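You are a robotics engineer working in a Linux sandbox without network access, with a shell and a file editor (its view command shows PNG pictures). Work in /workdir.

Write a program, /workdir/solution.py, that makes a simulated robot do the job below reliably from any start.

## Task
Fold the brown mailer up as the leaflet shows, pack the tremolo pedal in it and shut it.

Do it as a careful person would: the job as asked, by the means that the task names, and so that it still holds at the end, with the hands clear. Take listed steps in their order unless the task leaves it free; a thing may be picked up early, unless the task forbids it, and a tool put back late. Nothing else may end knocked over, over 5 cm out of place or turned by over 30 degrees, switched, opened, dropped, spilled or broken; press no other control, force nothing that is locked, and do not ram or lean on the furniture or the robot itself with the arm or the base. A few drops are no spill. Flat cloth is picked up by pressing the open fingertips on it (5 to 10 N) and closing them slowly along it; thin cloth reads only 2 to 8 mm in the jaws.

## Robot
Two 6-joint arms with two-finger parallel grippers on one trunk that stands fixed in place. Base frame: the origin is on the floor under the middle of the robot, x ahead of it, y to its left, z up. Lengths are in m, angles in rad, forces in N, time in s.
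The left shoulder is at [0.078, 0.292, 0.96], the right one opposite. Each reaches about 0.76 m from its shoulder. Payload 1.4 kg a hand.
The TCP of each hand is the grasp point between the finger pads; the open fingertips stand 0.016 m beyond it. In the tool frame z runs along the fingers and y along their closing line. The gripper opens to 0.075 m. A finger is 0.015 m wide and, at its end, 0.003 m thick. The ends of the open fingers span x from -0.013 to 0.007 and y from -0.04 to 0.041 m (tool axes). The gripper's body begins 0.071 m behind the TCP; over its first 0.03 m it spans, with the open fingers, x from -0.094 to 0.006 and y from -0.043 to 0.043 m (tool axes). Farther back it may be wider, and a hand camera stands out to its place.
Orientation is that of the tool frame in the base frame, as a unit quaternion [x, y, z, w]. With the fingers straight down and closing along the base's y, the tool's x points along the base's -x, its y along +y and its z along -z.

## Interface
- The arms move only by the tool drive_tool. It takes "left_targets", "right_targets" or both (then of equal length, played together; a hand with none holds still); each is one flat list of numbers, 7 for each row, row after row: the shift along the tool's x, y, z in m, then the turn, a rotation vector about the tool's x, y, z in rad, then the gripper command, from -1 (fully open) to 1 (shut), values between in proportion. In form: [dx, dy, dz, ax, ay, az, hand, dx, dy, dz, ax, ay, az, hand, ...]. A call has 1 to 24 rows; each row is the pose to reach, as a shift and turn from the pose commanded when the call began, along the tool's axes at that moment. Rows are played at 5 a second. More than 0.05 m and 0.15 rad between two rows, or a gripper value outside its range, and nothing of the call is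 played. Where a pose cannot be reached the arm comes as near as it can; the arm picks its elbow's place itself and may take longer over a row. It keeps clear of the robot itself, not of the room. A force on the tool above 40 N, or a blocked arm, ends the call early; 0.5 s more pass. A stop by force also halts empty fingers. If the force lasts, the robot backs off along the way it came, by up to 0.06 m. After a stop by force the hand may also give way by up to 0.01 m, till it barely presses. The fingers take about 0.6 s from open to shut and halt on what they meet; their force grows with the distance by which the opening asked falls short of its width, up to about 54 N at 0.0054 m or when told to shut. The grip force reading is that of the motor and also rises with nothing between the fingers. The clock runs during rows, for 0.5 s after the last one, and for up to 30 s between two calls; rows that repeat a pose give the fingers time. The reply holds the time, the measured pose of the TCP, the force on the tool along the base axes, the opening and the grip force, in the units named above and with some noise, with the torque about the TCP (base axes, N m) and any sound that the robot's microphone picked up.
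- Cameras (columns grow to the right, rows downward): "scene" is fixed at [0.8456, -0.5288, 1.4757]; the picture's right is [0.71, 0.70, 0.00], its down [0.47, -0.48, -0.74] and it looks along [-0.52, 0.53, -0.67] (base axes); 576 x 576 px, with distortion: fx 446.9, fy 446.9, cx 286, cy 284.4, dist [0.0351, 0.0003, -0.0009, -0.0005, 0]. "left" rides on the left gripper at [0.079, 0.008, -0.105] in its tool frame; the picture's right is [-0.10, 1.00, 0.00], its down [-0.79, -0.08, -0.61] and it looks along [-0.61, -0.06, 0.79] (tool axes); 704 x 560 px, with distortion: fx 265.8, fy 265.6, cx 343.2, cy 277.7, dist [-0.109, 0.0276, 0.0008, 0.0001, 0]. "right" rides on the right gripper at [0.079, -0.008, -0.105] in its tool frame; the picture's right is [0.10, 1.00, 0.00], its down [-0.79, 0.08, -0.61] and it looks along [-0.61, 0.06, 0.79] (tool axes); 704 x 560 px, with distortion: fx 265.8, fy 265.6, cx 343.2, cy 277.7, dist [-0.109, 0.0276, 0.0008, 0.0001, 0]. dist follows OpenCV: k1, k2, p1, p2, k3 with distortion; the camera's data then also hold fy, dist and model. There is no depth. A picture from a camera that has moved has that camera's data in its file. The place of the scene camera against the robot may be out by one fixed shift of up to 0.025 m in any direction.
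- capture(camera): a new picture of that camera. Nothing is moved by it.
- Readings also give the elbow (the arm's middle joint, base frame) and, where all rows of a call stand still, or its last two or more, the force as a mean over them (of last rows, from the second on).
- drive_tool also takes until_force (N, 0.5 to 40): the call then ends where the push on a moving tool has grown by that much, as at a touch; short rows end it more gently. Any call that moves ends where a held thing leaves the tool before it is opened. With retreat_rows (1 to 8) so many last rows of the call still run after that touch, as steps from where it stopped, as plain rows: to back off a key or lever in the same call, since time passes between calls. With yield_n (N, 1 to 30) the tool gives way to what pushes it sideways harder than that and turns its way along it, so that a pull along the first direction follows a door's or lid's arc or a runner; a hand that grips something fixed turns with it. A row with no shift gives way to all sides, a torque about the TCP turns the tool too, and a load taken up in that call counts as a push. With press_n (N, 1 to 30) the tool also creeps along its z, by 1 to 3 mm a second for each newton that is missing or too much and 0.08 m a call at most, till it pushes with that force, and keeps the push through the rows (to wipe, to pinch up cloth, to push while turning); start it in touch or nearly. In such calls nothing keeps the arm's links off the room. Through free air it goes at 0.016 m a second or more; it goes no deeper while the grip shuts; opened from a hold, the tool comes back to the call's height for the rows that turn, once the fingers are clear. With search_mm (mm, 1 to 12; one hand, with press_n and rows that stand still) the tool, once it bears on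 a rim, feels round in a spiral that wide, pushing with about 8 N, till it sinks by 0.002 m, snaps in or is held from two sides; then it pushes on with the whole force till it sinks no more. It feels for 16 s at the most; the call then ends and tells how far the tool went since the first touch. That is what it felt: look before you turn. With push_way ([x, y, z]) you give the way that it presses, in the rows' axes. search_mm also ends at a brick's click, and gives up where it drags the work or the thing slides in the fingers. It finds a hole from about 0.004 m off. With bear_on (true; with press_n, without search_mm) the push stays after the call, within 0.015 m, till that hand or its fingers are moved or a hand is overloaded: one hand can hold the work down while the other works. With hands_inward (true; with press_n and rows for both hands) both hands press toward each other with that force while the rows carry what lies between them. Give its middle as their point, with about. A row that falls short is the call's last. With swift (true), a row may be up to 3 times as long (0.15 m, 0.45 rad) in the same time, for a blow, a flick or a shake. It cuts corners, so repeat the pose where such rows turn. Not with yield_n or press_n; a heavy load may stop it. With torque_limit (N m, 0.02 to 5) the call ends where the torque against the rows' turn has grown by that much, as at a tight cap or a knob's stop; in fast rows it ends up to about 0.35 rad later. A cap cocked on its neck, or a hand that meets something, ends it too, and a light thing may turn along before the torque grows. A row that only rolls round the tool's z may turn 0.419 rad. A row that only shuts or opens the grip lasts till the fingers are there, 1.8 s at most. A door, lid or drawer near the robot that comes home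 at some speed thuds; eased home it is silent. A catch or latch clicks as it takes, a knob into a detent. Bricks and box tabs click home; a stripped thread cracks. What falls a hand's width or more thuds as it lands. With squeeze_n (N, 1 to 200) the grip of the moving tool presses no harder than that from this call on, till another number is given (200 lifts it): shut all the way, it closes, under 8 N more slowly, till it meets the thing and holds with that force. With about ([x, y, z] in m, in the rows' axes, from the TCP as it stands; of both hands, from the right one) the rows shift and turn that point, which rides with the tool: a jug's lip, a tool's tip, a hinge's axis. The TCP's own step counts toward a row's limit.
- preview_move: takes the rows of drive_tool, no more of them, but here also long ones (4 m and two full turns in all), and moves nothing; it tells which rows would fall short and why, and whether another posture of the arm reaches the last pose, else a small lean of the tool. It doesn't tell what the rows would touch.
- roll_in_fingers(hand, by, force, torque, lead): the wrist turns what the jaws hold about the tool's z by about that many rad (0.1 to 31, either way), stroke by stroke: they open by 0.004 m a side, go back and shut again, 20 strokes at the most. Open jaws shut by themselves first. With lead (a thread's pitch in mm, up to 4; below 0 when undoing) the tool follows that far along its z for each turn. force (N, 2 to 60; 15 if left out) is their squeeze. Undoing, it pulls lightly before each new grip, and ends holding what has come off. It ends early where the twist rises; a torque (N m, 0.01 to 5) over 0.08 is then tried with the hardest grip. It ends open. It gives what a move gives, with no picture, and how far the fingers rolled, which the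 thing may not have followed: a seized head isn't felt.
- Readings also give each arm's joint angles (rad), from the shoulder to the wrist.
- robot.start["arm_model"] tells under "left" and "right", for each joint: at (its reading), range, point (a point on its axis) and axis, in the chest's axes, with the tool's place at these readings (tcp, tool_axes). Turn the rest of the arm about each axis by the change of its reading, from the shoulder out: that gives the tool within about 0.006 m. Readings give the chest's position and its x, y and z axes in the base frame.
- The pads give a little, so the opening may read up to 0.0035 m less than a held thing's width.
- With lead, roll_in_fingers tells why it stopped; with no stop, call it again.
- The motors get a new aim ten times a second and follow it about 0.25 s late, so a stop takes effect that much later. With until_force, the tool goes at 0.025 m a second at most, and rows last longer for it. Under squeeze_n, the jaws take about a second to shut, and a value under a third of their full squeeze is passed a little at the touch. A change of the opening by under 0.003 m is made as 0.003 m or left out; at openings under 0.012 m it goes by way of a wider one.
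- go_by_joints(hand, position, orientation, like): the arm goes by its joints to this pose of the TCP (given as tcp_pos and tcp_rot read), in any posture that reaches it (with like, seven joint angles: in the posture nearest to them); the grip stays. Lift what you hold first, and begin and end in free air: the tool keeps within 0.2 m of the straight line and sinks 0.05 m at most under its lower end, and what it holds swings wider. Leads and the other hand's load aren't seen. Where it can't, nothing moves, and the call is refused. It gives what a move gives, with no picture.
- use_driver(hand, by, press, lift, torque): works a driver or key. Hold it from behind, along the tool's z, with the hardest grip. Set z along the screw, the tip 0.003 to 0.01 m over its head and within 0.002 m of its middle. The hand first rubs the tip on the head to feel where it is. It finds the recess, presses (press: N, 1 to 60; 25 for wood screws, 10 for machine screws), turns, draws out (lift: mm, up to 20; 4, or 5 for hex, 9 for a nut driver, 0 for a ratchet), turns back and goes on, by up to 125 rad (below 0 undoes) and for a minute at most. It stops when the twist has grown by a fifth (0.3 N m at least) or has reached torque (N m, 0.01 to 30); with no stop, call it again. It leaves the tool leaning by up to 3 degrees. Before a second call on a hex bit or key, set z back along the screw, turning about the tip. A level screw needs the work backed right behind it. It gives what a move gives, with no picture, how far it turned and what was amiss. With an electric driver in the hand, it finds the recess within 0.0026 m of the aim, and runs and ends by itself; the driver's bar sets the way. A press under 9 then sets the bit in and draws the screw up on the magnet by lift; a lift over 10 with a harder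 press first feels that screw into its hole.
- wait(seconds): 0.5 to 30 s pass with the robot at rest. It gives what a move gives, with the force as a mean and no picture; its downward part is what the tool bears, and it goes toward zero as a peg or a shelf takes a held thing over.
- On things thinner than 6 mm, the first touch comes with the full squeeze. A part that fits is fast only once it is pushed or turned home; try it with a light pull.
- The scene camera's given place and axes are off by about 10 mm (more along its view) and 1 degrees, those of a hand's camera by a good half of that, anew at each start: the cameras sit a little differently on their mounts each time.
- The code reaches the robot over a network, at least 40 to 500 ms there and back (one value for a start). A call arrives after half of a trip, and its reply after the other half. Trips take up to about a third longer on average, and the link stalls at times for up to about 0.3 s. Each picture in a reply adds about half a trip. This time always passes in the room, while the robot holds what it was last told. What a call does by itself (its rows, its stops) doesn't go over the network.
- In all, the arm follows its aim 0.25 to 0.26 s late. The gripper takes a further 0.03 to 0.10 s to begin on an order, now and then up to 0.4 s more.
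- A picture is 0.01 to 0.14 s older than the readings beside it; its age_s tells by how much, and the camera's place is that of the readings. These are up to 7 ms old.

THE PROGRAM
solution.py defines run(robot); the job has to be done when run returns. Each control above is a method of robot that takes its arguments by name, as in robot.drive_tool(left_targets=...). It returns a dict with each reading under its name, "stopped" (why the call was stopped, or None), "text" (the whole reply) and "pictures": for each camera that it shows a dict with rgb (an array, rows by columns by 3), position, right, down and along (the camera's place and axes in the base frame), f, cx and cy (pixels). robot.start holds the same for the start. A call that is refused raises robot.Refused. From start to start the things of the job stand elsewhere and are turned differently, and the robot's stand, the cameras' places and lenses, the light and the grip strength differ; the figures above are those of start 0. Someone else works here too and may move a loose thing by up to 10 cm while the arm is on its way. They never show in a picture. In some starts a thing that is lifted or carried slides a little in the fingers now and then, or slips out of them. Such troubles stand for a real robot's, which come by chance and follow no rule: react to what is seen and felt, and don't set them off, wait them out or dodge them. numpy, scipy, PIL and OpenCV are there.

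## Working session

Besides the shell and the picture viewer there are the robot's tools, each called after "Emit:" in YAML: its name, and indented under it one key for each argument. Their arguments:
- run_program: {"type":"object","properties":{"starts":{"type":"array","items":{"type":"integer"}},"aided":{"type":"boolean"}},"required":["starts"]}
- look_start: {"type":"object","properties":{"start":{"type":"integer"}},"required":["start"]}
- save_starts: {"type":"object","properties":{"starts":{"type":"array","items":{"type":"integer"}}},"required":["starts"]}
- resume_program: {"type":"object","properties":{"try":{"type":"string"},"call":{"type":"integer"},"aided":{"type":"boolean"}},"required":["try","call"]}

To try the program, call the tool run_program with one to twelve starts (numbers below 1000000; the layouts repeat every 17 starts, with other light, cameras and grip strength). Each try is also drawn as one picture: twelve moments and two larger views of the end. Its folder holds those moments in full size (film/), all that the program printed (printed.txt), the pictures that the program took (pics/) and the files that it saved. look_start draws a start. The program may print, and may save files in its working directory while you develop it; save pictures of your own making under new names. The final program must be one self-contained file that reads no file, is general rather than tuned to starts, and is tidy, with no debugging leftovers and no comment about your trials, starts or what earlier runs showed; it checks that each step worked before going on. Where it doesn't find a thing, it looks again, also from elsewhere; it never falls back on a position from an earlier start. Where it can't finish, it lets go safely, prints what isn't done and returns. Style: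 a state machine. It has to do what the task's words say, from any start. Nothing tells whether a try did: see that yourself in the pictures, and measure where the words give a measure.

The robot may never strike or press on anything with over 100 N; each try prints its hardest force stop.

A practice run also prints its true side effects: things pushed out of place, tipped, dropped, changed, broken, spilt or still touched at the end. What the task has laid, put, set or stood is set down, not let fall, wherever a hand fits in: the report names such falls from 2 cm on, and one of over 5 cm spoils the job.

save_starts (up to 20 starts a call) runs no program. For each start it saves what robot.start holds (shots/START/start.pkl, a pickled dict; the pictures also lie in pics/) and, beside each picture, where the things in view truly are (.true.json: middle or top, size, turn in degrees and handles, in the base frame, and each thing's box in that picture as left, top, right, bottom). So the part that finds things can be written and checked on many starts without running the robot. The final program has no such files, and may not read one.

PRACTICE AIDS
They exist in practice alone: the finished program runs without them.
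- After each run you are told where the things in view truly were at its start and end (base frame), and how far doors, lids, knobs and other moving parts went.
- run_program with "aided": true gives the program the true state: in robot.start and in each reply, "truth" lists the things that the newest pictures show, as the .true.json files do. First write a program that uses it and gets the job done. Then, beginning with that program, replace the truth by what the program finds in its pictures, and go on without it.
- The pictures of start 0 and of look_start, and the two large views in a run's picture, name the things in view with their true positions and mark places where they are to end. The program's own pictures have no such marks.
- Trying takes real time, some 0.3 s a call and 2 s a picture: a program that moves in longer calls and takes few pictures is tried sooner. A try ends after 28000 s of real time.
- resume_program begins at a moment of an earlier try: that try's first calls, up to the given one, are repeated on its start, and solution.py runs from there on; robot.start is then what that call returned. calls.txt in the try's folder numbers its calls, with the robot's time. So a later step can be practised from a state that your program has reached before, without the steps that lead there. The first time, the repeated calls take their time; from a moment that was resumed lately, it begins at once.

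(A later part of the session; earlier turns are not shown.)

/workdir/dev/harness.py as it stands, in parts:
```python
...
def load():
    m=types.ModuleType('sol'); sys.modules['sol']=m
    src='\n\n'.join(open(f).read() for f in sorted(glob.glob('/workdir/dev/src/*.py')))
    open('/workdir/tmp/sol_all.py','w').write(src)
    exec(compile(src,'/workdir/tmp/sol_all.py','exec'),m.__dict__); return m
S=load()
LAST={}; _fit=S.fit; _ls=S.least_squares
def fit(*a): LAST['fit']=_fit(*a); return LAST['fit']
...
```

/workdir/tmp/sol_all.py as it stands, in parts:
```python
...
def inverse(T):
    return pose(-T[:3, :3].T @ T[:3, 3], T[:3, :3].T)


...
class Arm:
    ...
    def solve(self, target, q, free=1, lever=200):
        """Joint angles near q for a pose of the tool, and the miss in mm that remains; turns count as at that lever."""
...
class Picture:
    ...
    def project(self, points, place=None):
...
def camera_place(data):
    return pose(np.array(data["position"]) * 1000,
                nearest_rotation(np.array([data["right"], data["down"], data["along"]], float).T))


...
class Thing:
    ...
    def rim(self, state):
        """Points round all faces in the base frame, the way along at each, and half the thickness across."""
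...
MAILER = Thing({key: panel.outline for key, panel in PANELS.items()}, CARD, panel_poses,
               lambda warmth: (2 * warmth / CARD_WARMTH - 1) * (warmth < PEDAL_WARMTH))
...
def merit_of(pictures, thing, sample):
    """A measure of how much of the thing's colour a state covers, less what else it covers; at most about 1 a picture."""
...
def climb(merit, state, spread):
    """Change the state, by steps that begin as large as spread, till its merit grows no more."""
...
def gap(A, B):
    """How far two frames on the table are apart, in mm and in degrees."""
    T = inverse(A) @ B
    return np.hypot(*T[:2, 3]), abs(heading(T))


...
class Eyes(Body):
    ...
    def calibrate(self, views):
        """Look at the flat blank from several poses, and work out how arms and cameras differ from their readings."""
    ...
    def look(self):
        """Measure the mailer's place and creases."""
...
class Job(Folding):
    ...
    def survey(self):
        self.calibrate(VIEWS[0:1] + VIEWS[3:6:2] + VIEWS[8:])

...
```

View /workdir/tmp/a131.png

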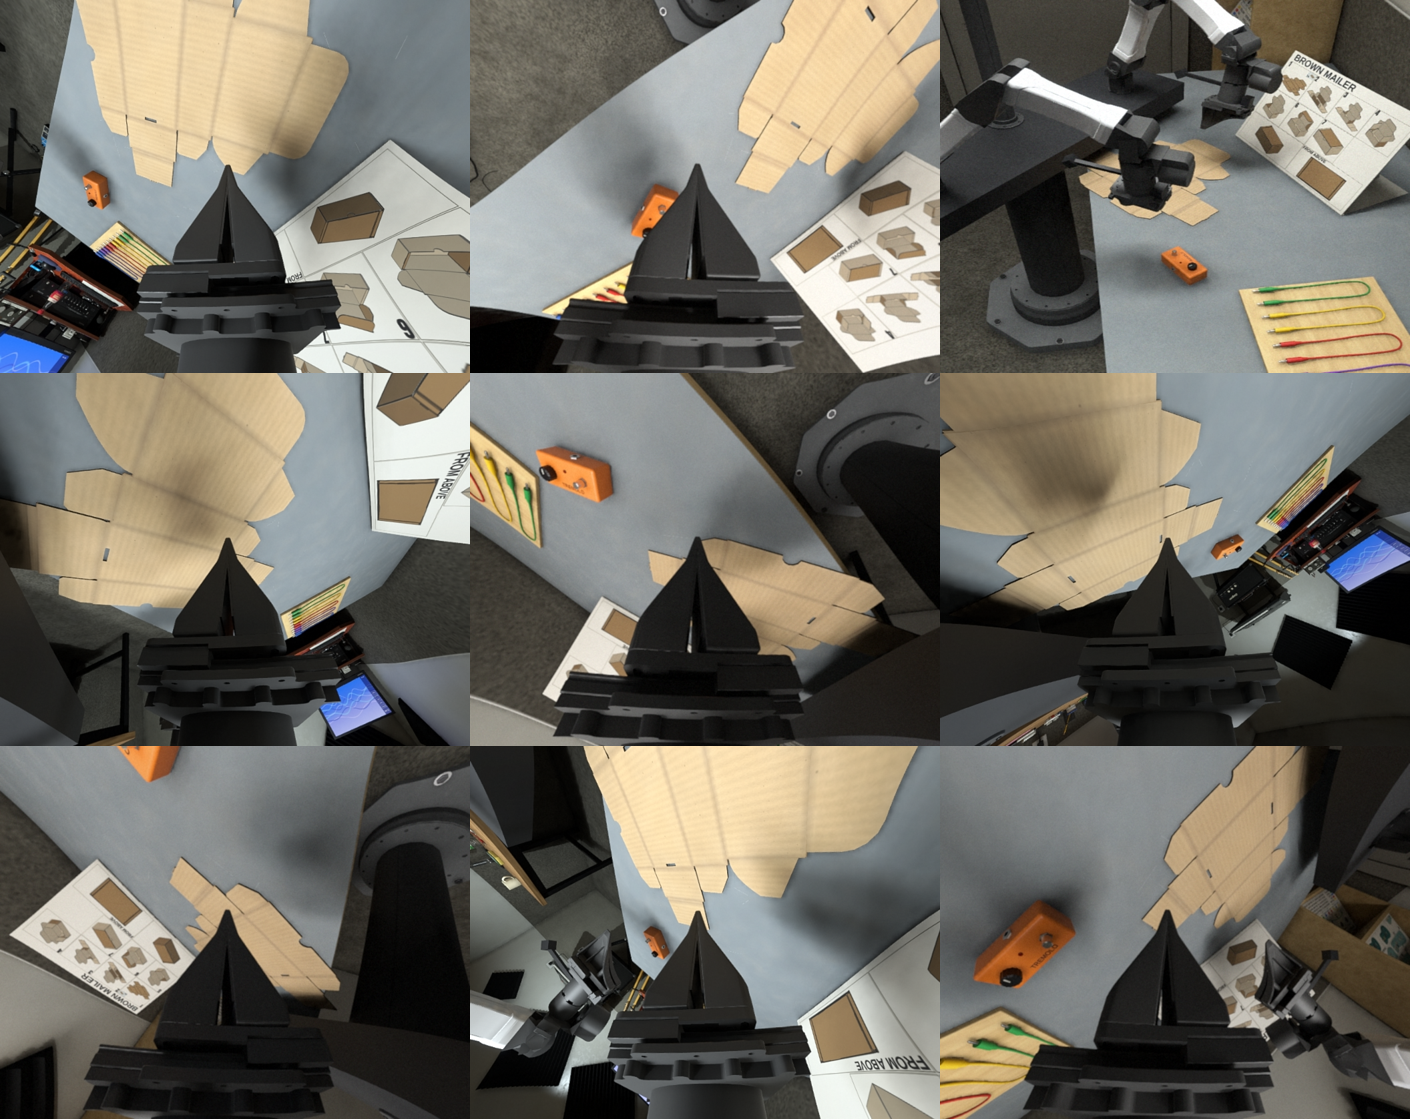

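Emit:
save_starts:
  starts: [131,121,127]

```text
shots/131: start.pkl, pics/000_scene.true.json, pics/000_right.true.json, pics/000_left.true.json
shots/121: start.pkl, pics/000_scene.true.json, pics/000_right.true.json, pics/000_left.true.json
shots/127: start.pkl, pics/000_scene.true.json, pics/000_right.true.json, pics/000_left.true.json
```

```bash
cd /workdir; ls runs/099_start121/film; ls runs/099_start121/pics | grep png | tail -26 | tr '\n' ' '; python3 - <<'E'
from PIL import Image
import glob,numpy as np
fs=sorted(glob.glob('/workdir/runs/099_start121/pics/*.png'))[-12:]
ims=[Image.open(f).convert('RGB').resize((528,420)) for f in fs]
W=Image.new('RGB',(528*3,420*4))
for i,im in enumerate(ims): W.paste(im,(528*(i%3),420*(i//3)))
W.save('/workdir/tmp/a121.png'); print(fs)
E
```

```text
00_0s.png
01_62s.png
02_108s.png
03_211s.png
04_325s.png
05_530s.png
06_595s.png
07_765s.png
08_839s.png
09_1033s.png
10_1136s.png
11_1180s.png
506_left.png 507_scene.png 526_left.png 527_right.png 529_right.png 533_right.png 535_right.png 545_right.png 547_left.png 548_right.png 552_left.png 553_scene.png 558_left.png 559_scene.png 563_left.png 564_right.png 568_right.png 569_scene.png 574_right.png 575_scene.png 596_left.png 597_right.png 602_right.png 603_scene.png 606_right.png 607_scene.png ['/workdir/runs/099_start121/pics/563_left.png', '/workdir/runs/099_start121/pics/564_right.png', '/workdir/runs/099_start121/pics/568_right.png', '/workdir/runs/099_start121/pics/569_scene.png', '/workdir/runs/099_start121/pics/574_right.png', '/workdir/runs/099_start121/pics/575_scene.png', '/workdir/runs/099_start121/pics/596_left.png', '/workdir/runs/099_start121/pics/597_right.png', '/workdir/runs/099_start121/pics/602_right.png', '/workdir/runs/099_start121/pics/603_scene.png',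 '/workdir/runs/099_start121/pics/606_right.png', '/workdir/runs/099_start121/pics/607_scene.png']
```

View /workdir/tmp/a121.png

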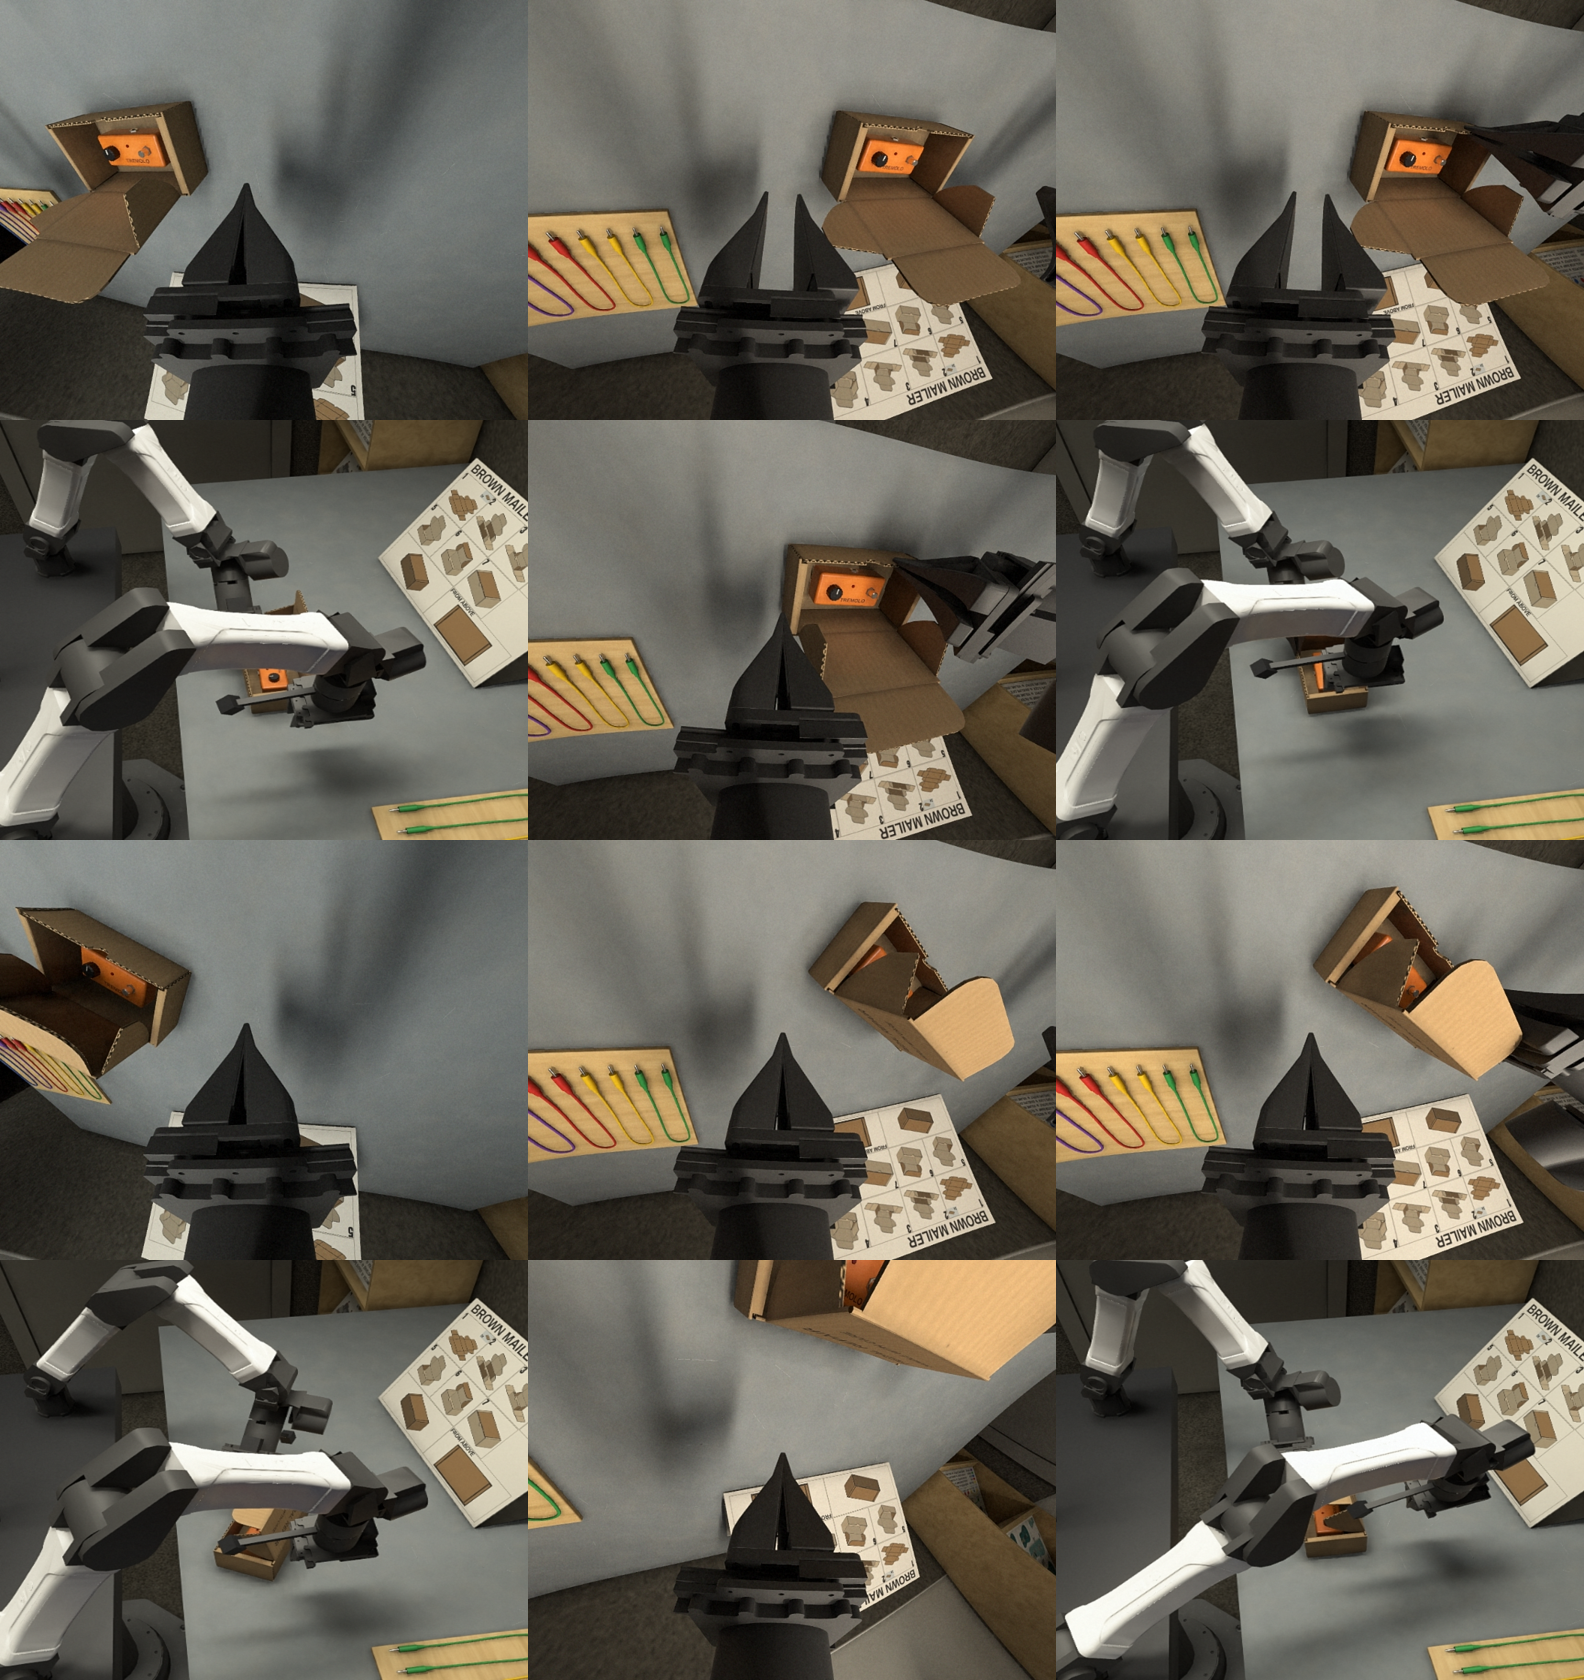

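```bash
cd /workdir; cat > /tmp/rp.py <<'E'
import sys; sys.path.insert(0,'/workdir/dev')
from harness import *
from PIL import Image
import cv2
class Rb:
    class Refused(Exception): pass
class Replay(S.Job):
    def __init__(s,run,start):
        r=Rb(); r.start=pickle.load(open('/workdir/shots/%d/start.pkl'%start,'rb')); super().__init__(r)
        s.files=sorted(f for f in glob.glob('/workdir/runs/%s/pics/*.png'%run) if not os.path.basename(f).startswith('000'))
        s.i=0
    def data(s,i):
        f=s.files[i]; d=json.load(open(f[:-4]+'.json')); d['rgb']=np.array(Image.open(f).convert('RGB')); return os.path.basename(f)[4:-4],d
    def setq(s,name,d):
        for arm,g in zip(s.arms.values(),s.given):
            if arm.name==name:
                T=S.camera_place(d)@S.inverse(g); q,m=arm.solve(T,arm.q)
                if m>1: q,m=arm.solve(T,arm.home)
                arm.q=q; arm.reading=T; arm.opening=0
    def take_view(s,p,R):
        for k in (0,1):
            n,d=s.data(s.i+k); s.setq(n,d)
    def call(s,name,**a):
        if name=='capture':
            n,d=s.data(s.i)
            while n!=a['camera']:
                if n=='scene': s.i+=1; n,d=s.data(s.i)
                else: s.i-=1; break
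            if n!=a['camera']: d=s.robot.start['pictures']['scene']
            s.i+=1; s.setq(n,d); return {'pictures':{a['camera']:d}}
def draw(p,state,place=None,col=(0,255,0)):
    im=p.data['rgb'].copy(); im[~p.known]//=2
    px=p.project(S.MAILER.rim(state)[0],place)
    for sp in S.MAILER.spans: cv2.polylines(im,[px[sp].astype(np.int32)],True,col,1)
    return im
E
cat > /tmp/r131.py <<'E'
import sys; sys.path.insert(0,'/tmp')
from rp import *
j=Replay('099_start131',131); ims=[]
reg=j.register
def register(p,state):
    r=reg(p,state); f=LAST['fit']; x=r or S.fit([p],S.MAILER,S.climb(S.merit_of([p],S.MAILER,state),state,{'x':16,'y':16,'turn':6}),{})
    print(os.path.basename(j.files[j.i-1]),bool(r),x.hits,round(x.share,2),np.round([x.state[k] for k in('x','y','turn')]))
    if 'right' in j.files[j.i-1]: ims.append(cv2.resize(draw(p,x.state,x.places[0]),(440,350)))
    return r
j.register=register
for m in (j.survey,j.full_survey):
    try: m(); print('ok')
    except S.Hitch as h: print(h)
ims=ims[:12]+[ims[0]*0]*(12-len(ims))
Image.fromarray(np.vstack([np.hstack(ims[k:k+4]) for k in (0,4,8)])).save('/workdir/tmp/a131.png')
E
python3 /tmp/r131.py; for r in runs/09[78]_*; do echo $r $(grep "close_lid" $r/log.txt | grep -o "box\[[^]]*\]" | sed -n '1p;2p;3p' | tr '\n' ' ') $(grep "brace_fron" $r/log.txt | tail -1 | cut -d: -f2| cut -c1-70) $(grep -c slide_blan $r/log.txt); done
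```

```text
002_left.png True 200 0.97 [311.  74.  81.]
003_right.png True 209 0.99 [307.  98.  81.]
005_scene.png True 154 0.99 [291.  98.  81.]
007_left.png True 154 0.97 [291.  54.  76.]
008_right.png False 33 0.38 [275. 118.  80.]
011_left.png True 157 0.96 [291.  62.  78.]
012_right.png False 36 0.26 [299. 114.  88.]
015_left.png True 146 0.95 [303.  78.  81.]
016_right.png True 217 0.99 [303.  78.  81.]
the flat mailer was not seen well enough
024_left.png True 200 0.97 [311.  74.  81.]
025_right.png True 207 1.0 [307.  98.  81.]
026_scene.png True 152 0.99 [291.  98.  81.]
028_left.png True 137 0.99 [299.  82.  80.]
029_right.png True 191 0.99 [295.  74.  82.]
032_left.png True 189 0.98 [311.  74.  82.]
033_right.png False 42 0.21 [319. 114.  90.]
036_left.png True 151 0.96 [307.  62.  82.]
037_right.png False 40 0.54 [291. 114.  81.]
039_left.png True 165 0.96 [299.  58.  76.]
040_right.png False 48 0.33 [283. 110.  88.]
043_left.png True 158 0.97 [291.  62.  78.]
044_right.png False 35 0.26 [299. 114.  88.]
046_left.png True 218 0.97 [307.  70.  80.]
047_right.png True 111 0.97 [315. 118.  78.]
050_left.png True 171 0.96 [307.  70.  80.]
051_right.png True 112 0.98 [307.  98.  82.]
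053_left.png True 145 0.96 [291.  82.  78.]
055_right.png True 220 0.99 [303.  82.  81.]
the flat mailer was not seen well enough
runs/097_start64 box[2,-1,-2,0,1] box[2,-2,-4,0,0] box[2,-2,-5,0,0] L[-48,14,40] F[-1,0,1] w0 box[3,-1,-1,0,0] 18
runs/097_start65 box[2,-1,-1,0,0] box[2,-2,-2,0,0] box[2,-2,-2,0,0] L[-48,14,40] F[-2,0,0] w0 box[2,-1,-1,0,0] B91 52
runs/097_start67 box[0,-2,-3,0,0] box[0,-2,-3,0,0] box[0,-2,-3,0,0] L[-49,16,39] F[-3,0,1] w0 box[2,-1,-1,0,0] 30
runs/097_start70 box[2,-2,-3,0,1] box[3,-3,-5,0,0] box[3,-3,-6,0,0] L[-47,16,38] F[-2,1,0] w0 box[4,-1,-1,0,0] 47
runs/097_start71 box[1,-3,-5,0,1] box[1,-3,-7,0,0] box[1,-4,-7,0,0] L[-48,14,41] F[-1,0,0] w0 box[3,0,-2,0,0] 45
runs/097_start72 box[1,-1,-4,0,1] box[1,-1,-6,0,0] box[1,-2,-6,0,0] L[-47,15,40] F[-2,0,2] w0 box[3,-1,-2,0,0] 29
runs/097_start73 box[1,-2,-7,0,0] box[1,-3,-8,0,0] box[2,-3,-8,0,0] L[-48,15,39] F[-2,0,1] w0 box[3,0,-2,0,0] B91 32
runs/097_start74 box[2,-3,-4,0,0] box[1,-4,-5,0,0] box[2,-4,-5,0,0] L[-48,14,40] F[-1,0,0] w0 box[4,-1,-1,0,0] 29
runs/097_start75 box[1,-2,-5,0,0] box[1,-3,-5,0,0] box[1,-3,-5,0,0] L[-48,15,39] F[0,1,2] w0 box[3,1,-2,0,0] 43
runs/097_start77 box[2,-2,-4,0,1] box[1,-3,-5,0,0] box[1,-3,-5,0,0] L[-48,15,38] F[0,1,1] w0 box[3,1,-1,0,0] 29
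runs/097_start78 box[0,0,-2,0,1] box[-1,-1,-4,0,0] box[-1,-1,-4,0,0] L[-49,14,40] F[-2,0,0] w0 box[2,1,-1,0,0] 139
runs/097_start79 box[1,-3,-3,0,1] box[1,-3,-5,0,0] box[1,-3,-5,0,0] L[-48,14,39] F[-2,1,2] w0 box[2,-1,-1,0,0] 25
runs/098_start100 box[5,-2,-3,1,1] box[3,-3,-6,0,0] box[3,-3,-6,0,0] L[-45,13,40] F[-1,0,1] w0 box[5,-1,-2,0,0] B91 8
runs/098_start112 box[1,-4,-5,0,1] box[1,-4,-6,0,0] box[1,-4,-6,0,0] L[-47,14,41] F[-1,0,1] w0 box[3,-1,-2,0,0] B91 53
runs/098_start80 box[2,-2,-2,0,0] box[2,-2,-2,0,0] box[2,-2,-2,0,0] L[-47,15,40] F[-2,1,1] w0 box[3,-1,-2,0,0] B91 71
runs/098_start84 box[3,-1,-2,0,1] box[3,-1,-3,0,0] box[3,-1,-4,0,0] L[-48,16,38] F[-1,0,1] w0 box[4,0,-1,0,0] B91 70
runs/098_start85 box[1,-2,-4,1,1] box[0,-4,-6,0,0] box[0,-4,-6,0,0] L[-48,16,38] F[-2,1,1] w0 box[3,-1,-2,0,0] B91 27
runs/098_start86 box[1,-3,-3,0,1] box[0,-4,-4,0,0] box[1,-4,-4,0,0] L[-49,15,40] F[-1,0,1] w0 box[2,-1,-1,0,0] 50
runs/098_start87 box[2,-2,-2,0,1] box[1,-3,-4,0,0] box[1,-3,-5,0,0] L[-48,15,39] F[-1,-1,0] w0 box[3,-1,-1,0,0] B91 99
runs/098_start88 box[3,-2,-3,0,0] box[2,-2,-4,0,0] box[3,-2,-4,0,0] L[-46,14,40] F[-2,1,1] w0 box[3,0,-2,0,0] 46
runs/098_start90 box[0,-5,-6,0,1] box[-1,-5,-8,0,0] box[0,-5,-8,0,0] L[-48,16,39] F[-2,1,1] w0 box[2,-2,-2,0,0] B91 59
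runs/098_start91 box[1,0,-3,0,0] box[1,-1,-6,0,0] box[1,-2,-6,0,0] L[-49,16,40] F[-2,0,0] w0 box[3,1,-1,0,0] 48
runs/098_start93 box[1,-2,-2,0,1] box[1,-3,-5,0,0] box[1,-3,-5,0,0] L[-49,14,39] F[-2,0,0] w0 box[2,-1,-1,0,0] 21
runs/098_start95 box[1,-3,-4,0,0] box[0,-5,-6,0,0] box[0,-5,-6,0,0] L[-47,13,41] F[-2,0,1] w0 box[3,-1,-2,0,0] B91 44
```

View /workdir/tmp/a131.png

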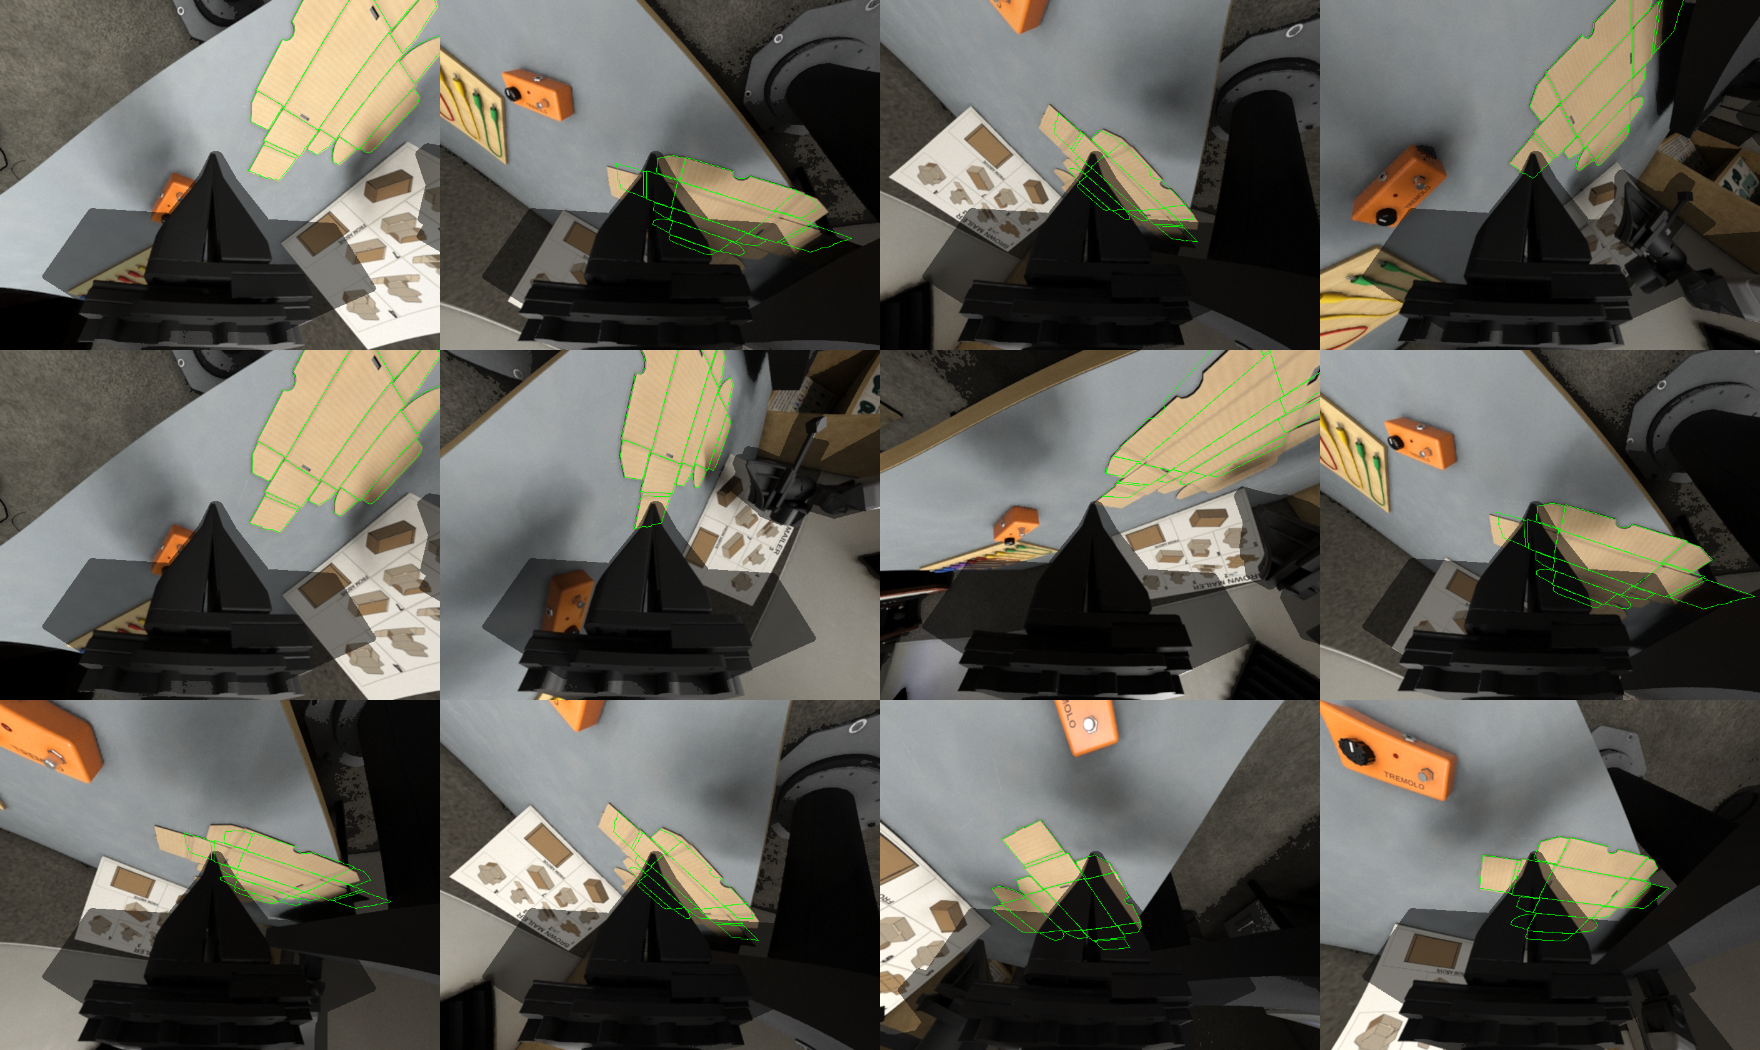

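```bash
cd /workdir; cat > /tmp/r121.py <<'E'
import sys; sys.path.insert(0,'/tmp')
from rp import *
st=int(sys.argv[1]); j=Replay('099_start%d'%st,st); j.survey()
names=[os.path.basename(f)[:-4] for f in j.files]
for a in j.arms.values(): a.row.force=np.zeros(3)
def st3(): return np.round([j.mailer[k] for k in('x','y','turn')],1).tolist()
print('after survey',names[j.i],st3())
i=j.i
# slides: pairs left,right up to the next scene picture
while i<len(names)-3 and not ('scene' in names[i+2] and i>j.__dict__.get('first',i)+2):
    if 'left' in names[i] and 'right' in names[i+1]:
        j.__dict__.setdefault('first',i)
        j.i=i; j.take_view(0,0)
        try: j.look(); print(names[i],st3(),np.round(S.gap(j.box,S.FLAT_PLACE),1))
        except S.Hitch as h: print(names[i],h)
        i+=2
    else: i+=1
print('measure at',names[i]); j.i=i; j.calibrate(S.VIEWS); print(st3())
if st==121:
    j.mailer.update({k:90.0 for k in S.CREASES}); j.mailer.update({'lid':0,'tuck':0,('wing',-1):0,'x':415,'y':20,'turn':0})
    for s in (1,-1): j.mailer['top',s]=85; j.mailer['inner',s]=95
    j.locked={k for k in S.CREASES if k not in('lid','tuck',('wing',1),('wing',-1))}
    def at(n,exp={},held=False):
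        j.i=names.index(n); j.arms[1].row.force=np.ones(3)*held; j.expected=exp
        if not held: j.take_view(0,0)
        j.look(); print(n,st3(),{k:round(j.mailer[k]) for k in S.CREASES if k not in j.locked},LAST['fit'].hits,round(LAST['fit'].share,2))
    at('563_left'); at('568_right',held=True); at('574_right',{('wing',-1):90},True)
    j.mailer['tuck']=40; at('596_left',{'lid':90,'tuck':90}); 
    j.mailer.update({'lid':10,'tuck':80}); at('596_left',{'lid':15,'tuck':70,('wing',1):90,('wing',-1):90}); at('602_right',held=True)
    j.mailer.update({'x':420,'y':20,'turn':0}); at('606_right',held=True)
E
(python3 /tmp/r121.py 121 > /tmp/o121.txt 2>&1 &  python3 /tmp/r121.py 127 > /tmp/o127.txt 2>&1; wait); cat /tmp/o121.txt /tmp/o127.txt; grep -l "HITCH survey\|HITCH full\|HITCH measure" runs/*/log.txt; nproc
```

```text
after survey 020_right [380.9, 116.7, 327.7]
036_left [381.1, 116.8, 327.8] [62.4 41.2]
059_left [372.3, 92.7, 329.3] [41.6 39.7]
measure at 081_left
Traceback (most recent call last):
  File "/tmp/r121.py", line 18, in <module>
    print('measure at',names[i]); j.i=i; j.calibrate(S.VIEWS); print(st3())
                                         ~~~~~~~~~~~^^^^^^^^^
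  File "/workdir/tmp/sol_all.py", line 732, in calibrate
    self.adjust(seen)
    ~~~~~~~~~~~^^^^^^
  File "/workdir/tmp/sol_all.py", line 762, in adjust
    raise Hitch("the views of the mailer don't agree")
sol.Hitch: the views of the mailer don't agree
after survey 018_right [328.7, 22.8, 27.9]
033_left [330.0, 23.9, 28.0] [67.6 19. ]
052_left [340.0, 25.3, 28.4] [58.2 19.4]
071_left [343.5, 27.3, 27.3] [54.1 18.3]
090_left [344.4, 27.8, 27.0] [53.1 18. ]
108_left [351.4, 32.7, 24.3] [44.6 15.3]
124_left [353.4, 33.9, 23.6] [42.3 14.6]
140_left [355.4, 35.3, 22.8] [39.8 13.8]
156_left [358.9, 37.3, 21.6] [35.8 12.6]
171_left [361.2, 38.8, 20.7] [33.1 11.7]
185_left [363.1, 39.8, 20.0] [30.9 11. ]
200_left [364.9, 41.3, 19.3] [28.6 10.3]
214_left [368.0, 42.4, 18.1] [25.3  9.1]
222_left [367.2, 42.7, 18.2] [25.9  9.2]
225_left [367.2, 42.7, 18.2] [25.9  9.2]
239_left [374.1, 45.9, 15.8] [18.3  6.8]
252_left [379.2, 48.3, 13.9] [12.7  4.9]
265_left [383.5, 50.1, 12.4] [8.1 3.4]
277_left [384.2, 50.3, 12.2] [7.4 3.2]
289_left [385.0, 51.0, 11.8] [6.4 2.8]
measure at 292_left
[384.8, 53.1, 11.9]
runs/087_start56/log.txt
runs/087_start57/log.txt
2
```

```bash
cd /workdir; grep -n "slide_blan\|look#\|^==" runs/098_start87/log.txt | sed -n 1,62p | cut -c1-150; cat /tmp/f3.py; cat dev/clear.py | head -70
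```

```text
6:== survey call 14 t=28 wall=86 
21:== clear pedal call 28 t=57 wall=151 
22:   look#0 391 1.00 err [0.4, 0.3, 0.2]  1.3s
23:31 slide_blan: R[322,-35,49] F[-1,0,1] w0 L[428,143,49] F[-1,-1,1] w0 box[0,63,-41,0,0] 
24:32 slide_blan: R[319,-35,3] F[2,1,7] w0 L[426,145,2] F[-1,0,6] w0 box[0,63,-41,0,1] 
25:33 slide_blan: R[319,-36,2] F[1,1,16] w0 L[426,145,1] F[0,0,12] w0 box[0,63,-41,0,1] 
26:34 slide_blan: R[319,-36,2] F[1,0,15] w0 L[426,145,1] F[-1,0,12] w0 box[0,63,-41,0,1] 
27:35 slide_blan: R[324,-40,2] F[-4,5,13] w0 L[425,143,1] F[0,0,13] w0 box[0,62,-41,0,0] 
28:36 slide_blan: R[345,-55,2] F[-3,2,4] w0 L[425,140,1] F[0,3,14] w0 box[2,56,-37,0,0] 
29:37 slide_blan: R[361,-68,-1] F[-6,5,10] w0 L[425,139,1] F[0,4,9] w0 box[2,56,-37,0,0] 
30:38 slide_blan: R[378,-80,0] F[-6,4,8] w0 L[424,136,1] F[2,4,12] w0 box[1,54,-37,0,0] 
31:39 slide_blan: R[390,-88,-1] F[-8,5,10] w0 L[420,126,1] F[1,4,9] w0 box[-2,49,-37,0,0] 
32:40 slide_blan: R[400,-94,-1] F[-8,4,11] w0 L[417,121,1] F[3,5,11] w0 box[-5,45,-37,0,0] 
33:41 slide_blan: R[416,-101,-1] F[-8,3,10] w0 L[414,115,1] F[3,4,9] w0 box[-7,43,-37,0,1] 
34:42 slide_blan: R[424,-104,-1] F[-9,3,12] w0 L[409,109,1] F[2,4,10] w0 box[-11,38,-37,0,0] 
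35:43 slide_blan: R[424,-104,-1] F[-9,2,12] w0 L[408,109,1] F[3,3,14] w0 box[-11,38,-37,0,0] 
36:44 slide_blan: R[424,-104,-1] F[-9,2,11] w0 L[409,109,1] F[2,4,13] w0 box[-11,38,-37,0,0] 
37:45 slide_blan: R[443,-99,69] F[-1,0,-1] w0 L[408,108,69] F[0,-1,1] w0 box[-11,38,-37,0,1] 
39:   look#1 551 0.99 err [0.0, 0.2, -0.0]  3.8s
40:50 slide_blan: R[320,-64,46] F[1,0,0] w0 L[448,178,49] F[-1,1,0] w0 box[-11,38,-37,0,1] 
41:51 slide_blan: R[321,-63,3] F[1,1,8] w0 L[447,178,2] F[0,0,8] w0 box[-11,38,-37,0,1] 
42:52 slide_blan: R[321,-64,2] F[1,2,15] w0 L[447,180,1] F[-1,0,14] w0 box[-11,38,-37,0,1] 
43:53 slide_blan: R[321,-64,2] F[0,1,14] w0 L[447,180,1] F[-1,0,15] w0 box[-11,38,-37,0,1] 
44:54 slide_blan: R[330,-70,2] F[-4,3,10] w0 L[446,180,1] F[3,-1,16] w0 box[-10,37,-37,0,1] 
45:55 slide_blan: R[355,-84,0] F[-4,1,6] w0 L[444,180,1] F[2,-1,13] w0 box[-9,35,-35,0,1] 
46:56 slide_blan: R[367,-89,0] F[-6,2,8] w0 L[440,180,0] F[4,-1,15] w0 box[-9,35,-35,0,1] 
47:57 slide_blan: R[384,-97,0] F[-7,2,9] w0 L[429,182,0] F[6,-2,12] w0 box[-16,37,-34,0,0] 
48:58 slide_blan: R[405,-102,0] F[-7,0,4] w0 L[416,182,0] F[7,-1,14] w0 box[-25,37,-33,0,0] 
49:59 slide_blan: R[409,-103,-1] F[-6,4,13] w0 L[407,181,0] F[7,0,13] w0 box[-33,38,-33,0,0] 
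50:60 slide_blan: R[421,-104,-1] F[-9,0,10] w0 L[396,178,0] F[6,2,13] w0 box[-41,36,-32,0,0] 
51:61 slide_blan: R[422,-104,-1] F[-10,0,11] w0 L[396,178,0] F[6,1,14] w0 box[-41,35,-32,0,0] 
52:62 slide_blan: R[423,-103,-1] F[-7,-1,11] w0 L[397,176,0] F[6,2,13] w0 box[-43,35,-32,0,0] 
53:63 slide_blan: R[443,-97,67] F[0,0,-1] w0 L[397,174,69] F[1,0,0] w0 box[-43,35,-32,0,1] 
55:   look#2 437 0.98 err [-0.3, -0.3, 0.1]  1.1s
56:67 slide_blan: R[303,-77,45] F[1,1,-1] w0 L[433,219,48] F[-2,0,0] w0 box[-43,35,-32,0,1] 
57:68 slide_blan: R[304,-76,2] F[1,1,10] w0 L[432,218,2] F[1,1,9] w0 box[-43,35,-32,0,1] 
58:69 slide_blan: R[304,-76,2] F[0,0,14] w0 L[432,219,1] F[0,0,16] w0 box[-43,35,-32,0,1] 
59:70 slide_blan: R[304,-76,2] F[0,0,14] w0 L[432,219,1] F[0,-1,16] w0 box[-43,35,-32,0,1] 
60:71 slide_blan: R[309,-79,2] F[-6,3,10] w0 L[431,221,1] F[1,-3,18] w0 box[-42,34,-32,0,1] 
61:72 slide_blan: R[336,-89,2] F[-7,3,12] w0 L[429,222,1] F[2,-4,17] w0 box[-35,28,-28,0,1] 
62:73 slide_blan: R[372,-98,0] F[-3,0,4] w0 L[427,222,1] F[4,-4,11] w0 box[-31,25,-26,0,1] 
63:74 slide_blan: R[373,-99,-1] F[-7,0,12] w0 L[418,226,1] F[6,-2,10] w0 box[-36,28,-25,0,1] 
64:75 slide_blan: R[387,-102,-1] F[-8,1,10] w0 L[407,228,0] F[5,-2,12] w0 box[-41,31,-24,0,1] 
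65:76 slide_blan: R[404,-105,0] F[-6,1,10] w0 L[402,228,0] F[6,-1,12] w0 box[-43,31,-24,0,1] 
66:77 slide_blan: R[420,-105,-1] F[-10,0,11] w0 L[396,226,0] F[6,2,13] w0 box[-49,30,-23,0,1] 
67:78 slide_blan: R[420,-105,-1] F[-8,0,11] w0 L[396,226,0] F[6,3,14] w0 box[-50,30,-23,0,1] 
68:79 slide_blan: R[422,-104,-1] F[-8,-2,10] w0 L[393,225,0] F[7,2,12] w0 box[-51,29,-23,0,1] 
69:80 slide_blan: R[443,-98,68] F[0,0,0] w0 L[394,220,70] F[0,1,0] w0 box[-51,29,-23,0,1] 
71:   look#3 438 0.99 err [-0.9, 0.4, 0.0]  1.7s
72:84 slide_blan: R[320,-86,47] F[1,0,0] w0 L[403,226,49] F[1,0,-1] w0 box[-51,29,-23,0,1] 
73:85 slide_blan: R[320,-86,3] F[0,0,7] w0 L[401,225,2] F[-2,1,6] w0 box[-51,29,-23,0,1] 
74:86 slide_blan: R[320,-86,2] F[1,2,14] w0 L[401,225,1] F[-1,-1,12] w0 box[-51,29,-23,0,1] 
75:87 slide_blan: R[320,-86,2] F[2,1,14] w0 L[401,225,1] F[-1,1,13] w0 box[-51,29,-23,0,1] 
76:88 slide_blan: R[332,-91,2] F[-5,1,8] w0 L[401,227,1] F[-1,-2,16] w0 box[-51,29,-23,0,1] 
77:89 slide_blan: R[361,-96,0] F[-4,0,6] w0 L[401,226,1] F[1,-1,15] w0 box[-49,28,-22,0,1] 
78:90 slide_blan: R[371,-98,-1] F[-9,1,9] w0 L[401,226,1] F[0,-1,16] w0 box[-49,28,-22,0,1] 
79:91 slide_blan: R[389,-102,0] F[-8,1,9] w0 L[401,225,1] F[0,-1,16] w0 box[-49,28,-22,0,1] 
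80:92 slide_blan: R[406,-104,-1] F[-8,0,10] w0 L[400,225,1] F[0,0,12] w0 box[-49,28,-22,0,1] 
81:93 slide_blan: R[420,-104,-1] F[-10,-2,12] w0 L[399,224,1] F[2,2,14] w0 box[-49,28,-22,0,1] 
82:94 slide_blan: R[421,-104,-1] F[-7,0,12] w0 L[398,224,0] F[3,1,17] w0 box[-49,28,-22,0,1] 
83:95 slide_blan: R[423,-103,-1] F[-9,-2,11] w0 L[398,224,1] F[3,2,15] w0 box[-49,28,-22,0,1] 
84:96 slide_blan: R[443,-98,69] F[0,0,0] w0 L[396,221,70] F[1,1,0] w0 box[-49,27,-22,0,1] 
"whole job with a fake robot: syntax and clearances"
import sys; sys.path.insert(0,'/workdir/dev')
from clear import *
os.chdir('/workdir/tmp')
j=make(Fake(15),cls=Dev,cal=None); j.verbose=False; j.side=-1
j.rawbox=j.tbox=j.box=S.FLAT_PLACE; j.ttilt=(0,0); j.mailer.update(S.pose_state(j.tbox)); j.calibrated=True
S.require=lambda *a:None
def look(**k):
    j.mailer.update(j.expected); j.expected={}; j.tbox=j.box=S.state_pose(j.mailer)
j.look=look; j.carry=lambda w,**k:j.move(w,**k); j.spot_pedal=lambda:True
class P:
    def sample(s,*a): return np.zeros(3)
    def project(s,*a): return 0
j.lastpic=P(); j.picture=lambda *a:P(); j.pedal=dict(x=620,y=-175,turn=-78)
j.rest(); state='open way'
while state:
    j.side,m,state,_=S.STATES[state]; getattr(j,m)()
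    if m in('side_locked',): pass
j.side=-1; j.lid(); j.adrift=True; j.recover()
print(j.time)
check(j.arms,j.trace,card=False)
"clearances along a trace: clear.py [run dir] ; or a fake run of solution.py with no argument"
import sys,os; sys.path.insert(0,'/workdir/dev')
from harness import *
import geo,cv2
from scipy.spatial import ConvexHull,cKDTree
from scipy.spatial.transform import Rotation
def surface(V,d=7):
    H=ConvexHull(V); out=[V]
    for t in H.simplices:
        a,b,c=V[t]; n=int(max(np.linalg.norm(b-a),np.linalg.norm(c-a),np.linalg.norm(c-b))/d)+1
        i,j=np.triu_indices(n+1); out.append(a+np.outer(i/n,b-a)+np.outer((n-j)/n,c-a))
    P=np.vstack(out); _,k=np.unique(np.round(P/(d*.6)),axis=0,return_index=True); return np.vstack([V,P[k]])
HC={}
def cloud(arm,tip,w,q):
    q,miss=arm.solve(tip@S.inverse(S.TIP),q); T,P,A=arm.chain(q); wi=int(round(w/2))*2
    if wi not in HC: HC[wi]={n:surface(v,3.5 if n[0]=='f' else 7) for n,v in geo.hand(wi).items()}
    C={n:S.apply(T,v) for n,v in HC[wi].items()}
    c6=S.apply(T,[-44,0,0]); c5=P[4]+A[4]*((c6-P[4])@A[4]); c4=P[3]+A[3]*((c5-P[3])@A[3]); c3=P[2]+A[2]*((c4-P[2])@A[2])
    for n,a,b,r in (('m6',c6-T[:3,2]*150,c6-T[:3,2]*195,32),('m5',c5-A[4]*20*A[0][2],c5-A[4]*88*A[0][2],30),('m4',c4-A[3]*40,c4+A[3]*40,33),('fore',c4,c3,33)):
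        C[n]=np.vstack([geo.cyl(a+(b-a)*t,a+(b-a)*(t+.1),r,16) for t in np.linspace(0,.9,5)]+[[a,b]])
    return C,q,miss
SDF={}
for k,p in S.PANELS.items():
    im=np.ones((900,900),np.uint8); cv2.fillPoly(im,[np.round(p.outline[:,::-1]+400).astype(np.int32)],0); SDF[k]=cv2.distanceTransform(im,cv2.DIST_L2,5)
def bodydist(V):
    e=np.stack([V[:,0]-150,V[:,2]-850,np.abs(V[:,1])-422],1); c=np.stack([np.hypot(V[:,0]-60,np.abs(V[:,1])-300)-78,V[:,2]-859],1)
    return min((np.linalg.norm(np.maximum(x,0),axis=1)+np.minimum(x.max(1),0)).min() for x in (e,c))-5
def check(arms,trace,card=True,skip=()):
    arms={a.name:a for a in arms.values()}; state=None; cmd={}
    for t in trace:
        if state is None: state={n:(v[2],v[1],v[0]) for n,v in t['now'].items()}
        n=max(len(v) for v in t['rows'].values()); worst={}
        def note(k,v,lim):
            if v<lim and v<worst.get(k,1e9): worst[k]=v
        for i in sorted(set(list(range(0,n,2))+[n-1])):
            C={}
            for h in arms:
                if h in t['rows']:
                    r=t['rows'][h][min(i,len(t['rows'][h])-1)]; state[h]=(r[2],r[1],state[h][2]); cmd[h]=r[0]
                C[h],q,miss=cloud(arms[h],*state[h]); state[h]=(*state[h][:2],q)
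                if h not in t['rows']: continue
                m=np.degrees(np.minimum(q-arms[h].limits[:,0],arms[h].limits[:,1]-q)); note('%s j%d'%(h[0],m.argmin()+1),m.min(),8); note(h[0]+' miss',-miss,-1)
                note(h[0]+' elbow',np.degrees(3.05-q[2]),12)
                for p,V in C[h].items():
                    if not(p[0]=='f' and p[-1]=='0'): note('%s.%s table'%(h[0],p),V[:,2].min()-740,8)
                    note('%s.%s leaflet'%(h[0],p),((790+0.8*(V[:,2]-740)-V[:,0]-V[:,1])/1.62).min(),0)
                    if p!='fore': note('%s.%s body'%(h[0],p),bodydist(V),12)
            names={h:np.concatenate([[p]*len(V) for p,V in C[h].items()]) for h in C}; A={h:np.vstack(list(C[h].values())) for h in C}
            d,k=cKDTree(A['left']).query(A['right'],distance_upper_bound=30); j=d.argmin()
            if d[j]<30: note('L.%s R.%s'%(names['left'][k[j]],names['right'][j]),d[j],12)
            K={h:cloud(arms[h],cmd[h]@S.TIP,state[h][1],state[h][2])[0] for h in arms if h in cmd}
            if len(K)==2:
                N={h:np.concatenate([[p]*len(V) for p,V in K[h].items()]) for h in K}; B={h:np.vstack(list(K[h].values())) for h in K}
                d,k=cKDTree(B['left']).query(B['right'],distance_upper_bound=30); j=d.argmin()
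                if d[j]<30: note('cmd L.%s R.%s'%(N['left'][k[j]],N['right'][j]),d[j],15)
            for h in t['rows']:
                for p,V in K[h].items():
                    if p!='fore': note('cmd %s.%s body'%(h[0],p),bodydist(V),8)
                q,miss=arms[h].solve(cmd[h],state[h][2]); m=np.degrees(np.minimum(q-arms[h].limits[:,0],arms[h].limits[:,1]-q)); note('cmd %s j%d'%(h[0],m.argmin()+1),m.min(),4)
            if card and i==n-1:
                PP=S.panel_poses(t['a1'])
                for h in arms:
                    for k,T in PP.items():
                        V=S.apply(S.inverse(t['box']@T),A[h]); ij=np.clip(np.round(V[:,:2]+400).astype(int),0,899)
                        d=np.hypot(SDF[k][ij[:,0],ij[:,1]],np.maximum(np.abs(V[:,2]-1.35)-1.35,0)); j=d.argmin()
                        if not(k=='base' and names[h][j][0]=='f'): note('%s.%s~%s'%(h[0],names[h][j],SH.get(k,k)),d[j],3)
        if worst: print(t['call'],t['tag'][:10],'; '.join('%s %.0f'%kv for kv in worst.items()))
class Fake:
    def __init__(s,i=15):
        s.start=pickle.load(open(f'/workdir/runs/004_start{i}/log.pkl','rb'))[0] if i in(6,8,15) else pickle.load(open(f'/workdir/shots/{i}/start.pkl','rb'))
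```

```bash
cd /workdir; sed -i "s/while i<len(names)-3 and not ('scene' in names\[i+2\] and i>j.__dict__.get('first',i)+2):/while i<len(names)-3 and not ('scene' in names[i+2] and int(names[i+3][:3])-int(names[i+2][:3])<4 and 'left' in names[i+3] and i>j.__dict__.get('first',i)+2):/" /tmp/r121.py; python3 /tmp/r121.py 121
```

```text
after survey 020_right [380.9, 116.7, 327.7]
036_left [381.1, 116.8, 327.8] [62.4 41.2]
059_left [372.3, 92.7, 329.3] [41.6 39.7]
081_left [338.8, 87.4, 335.6] [60.6 33.4]
102_left [324.5, 84.7, 340.2] [72.  28.8]
123_left [328.8, 79.5, 342.8] [66.  26.2]
142_left [336.3, 75.9, 345.9] [57.6 23.1]
160_left [336.5, 74.4, 346.6] [56.9 22.4]
177_left [338.2, 73.2, 347.4] [54.9 21.6]
194_left [340.5, 72.1, 348.5] [52.4 20.5]
210_left [345.8, 69.5, 350.7] [46.5 18.3]
227_left [352.6, 67.1, 353.2] [39.3 15.8]
242_left [364.0, 63.7, 357.4] [27.4 11.6]
251_left [363.6, 63.9, 357.3] [27.9 11.7]
253_left [363.5, 63.9, 357.3] [27.9 11.7]
267_left [374.4, 61.0, 361.3] [16.7  7.7]
280_left [382.7, 59.3, 364.3] [8.5 4.7]
292_left [384.5, 59.1, 365.1] [6.9 3.9]
304_left [385.5, 58.6, 365.6] [5.7 3.4]
315_left [385.9, 58.5, 365.8] [5.3 3.2]
measure at 318_left
[385.4, 59.8, 365.6]
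563_left [420.1, 21.7, 0.0] {'lid': -3, 'tuck': 1, ('wing', 1): 91, ('wing', -1): -1} 388 0.86
568_right [420.6, 21.2, 0.5] {'lid': -3, 'tuck': 2, ('wing', 1): 91, ('wing', -1): -1} 179 0.8
574_right [419.5, 22.4, 0.8] {'lid': -3, 'tuck': 2, ('wing', 1): 91, ('wing', -1): 90} 163 0.94
596_left [405.3, -2.4, -31.2] {'lid': 15, 'tuck': 65, ('wing', 1): 91, ('wing', -1): 90} 438 0.93
596_left [405.3, -2.4, -31.3] {'lid': 15, 'tuck': 65, ('wing', 1): 89, ('wing', -1): 90} 439 0.93
602_right [398.1, -32.5, -30.6] {'lid': 14, 'tuck': 70, ('wing', 1): 89, ('wing', -1): 90} 263 0.95
606_right [402.9, 1.4, -1.5] {'lid': 12, 'tuck': 70, ('wing', 1): 89, ('wing', -1): 90} 93 0.73
```

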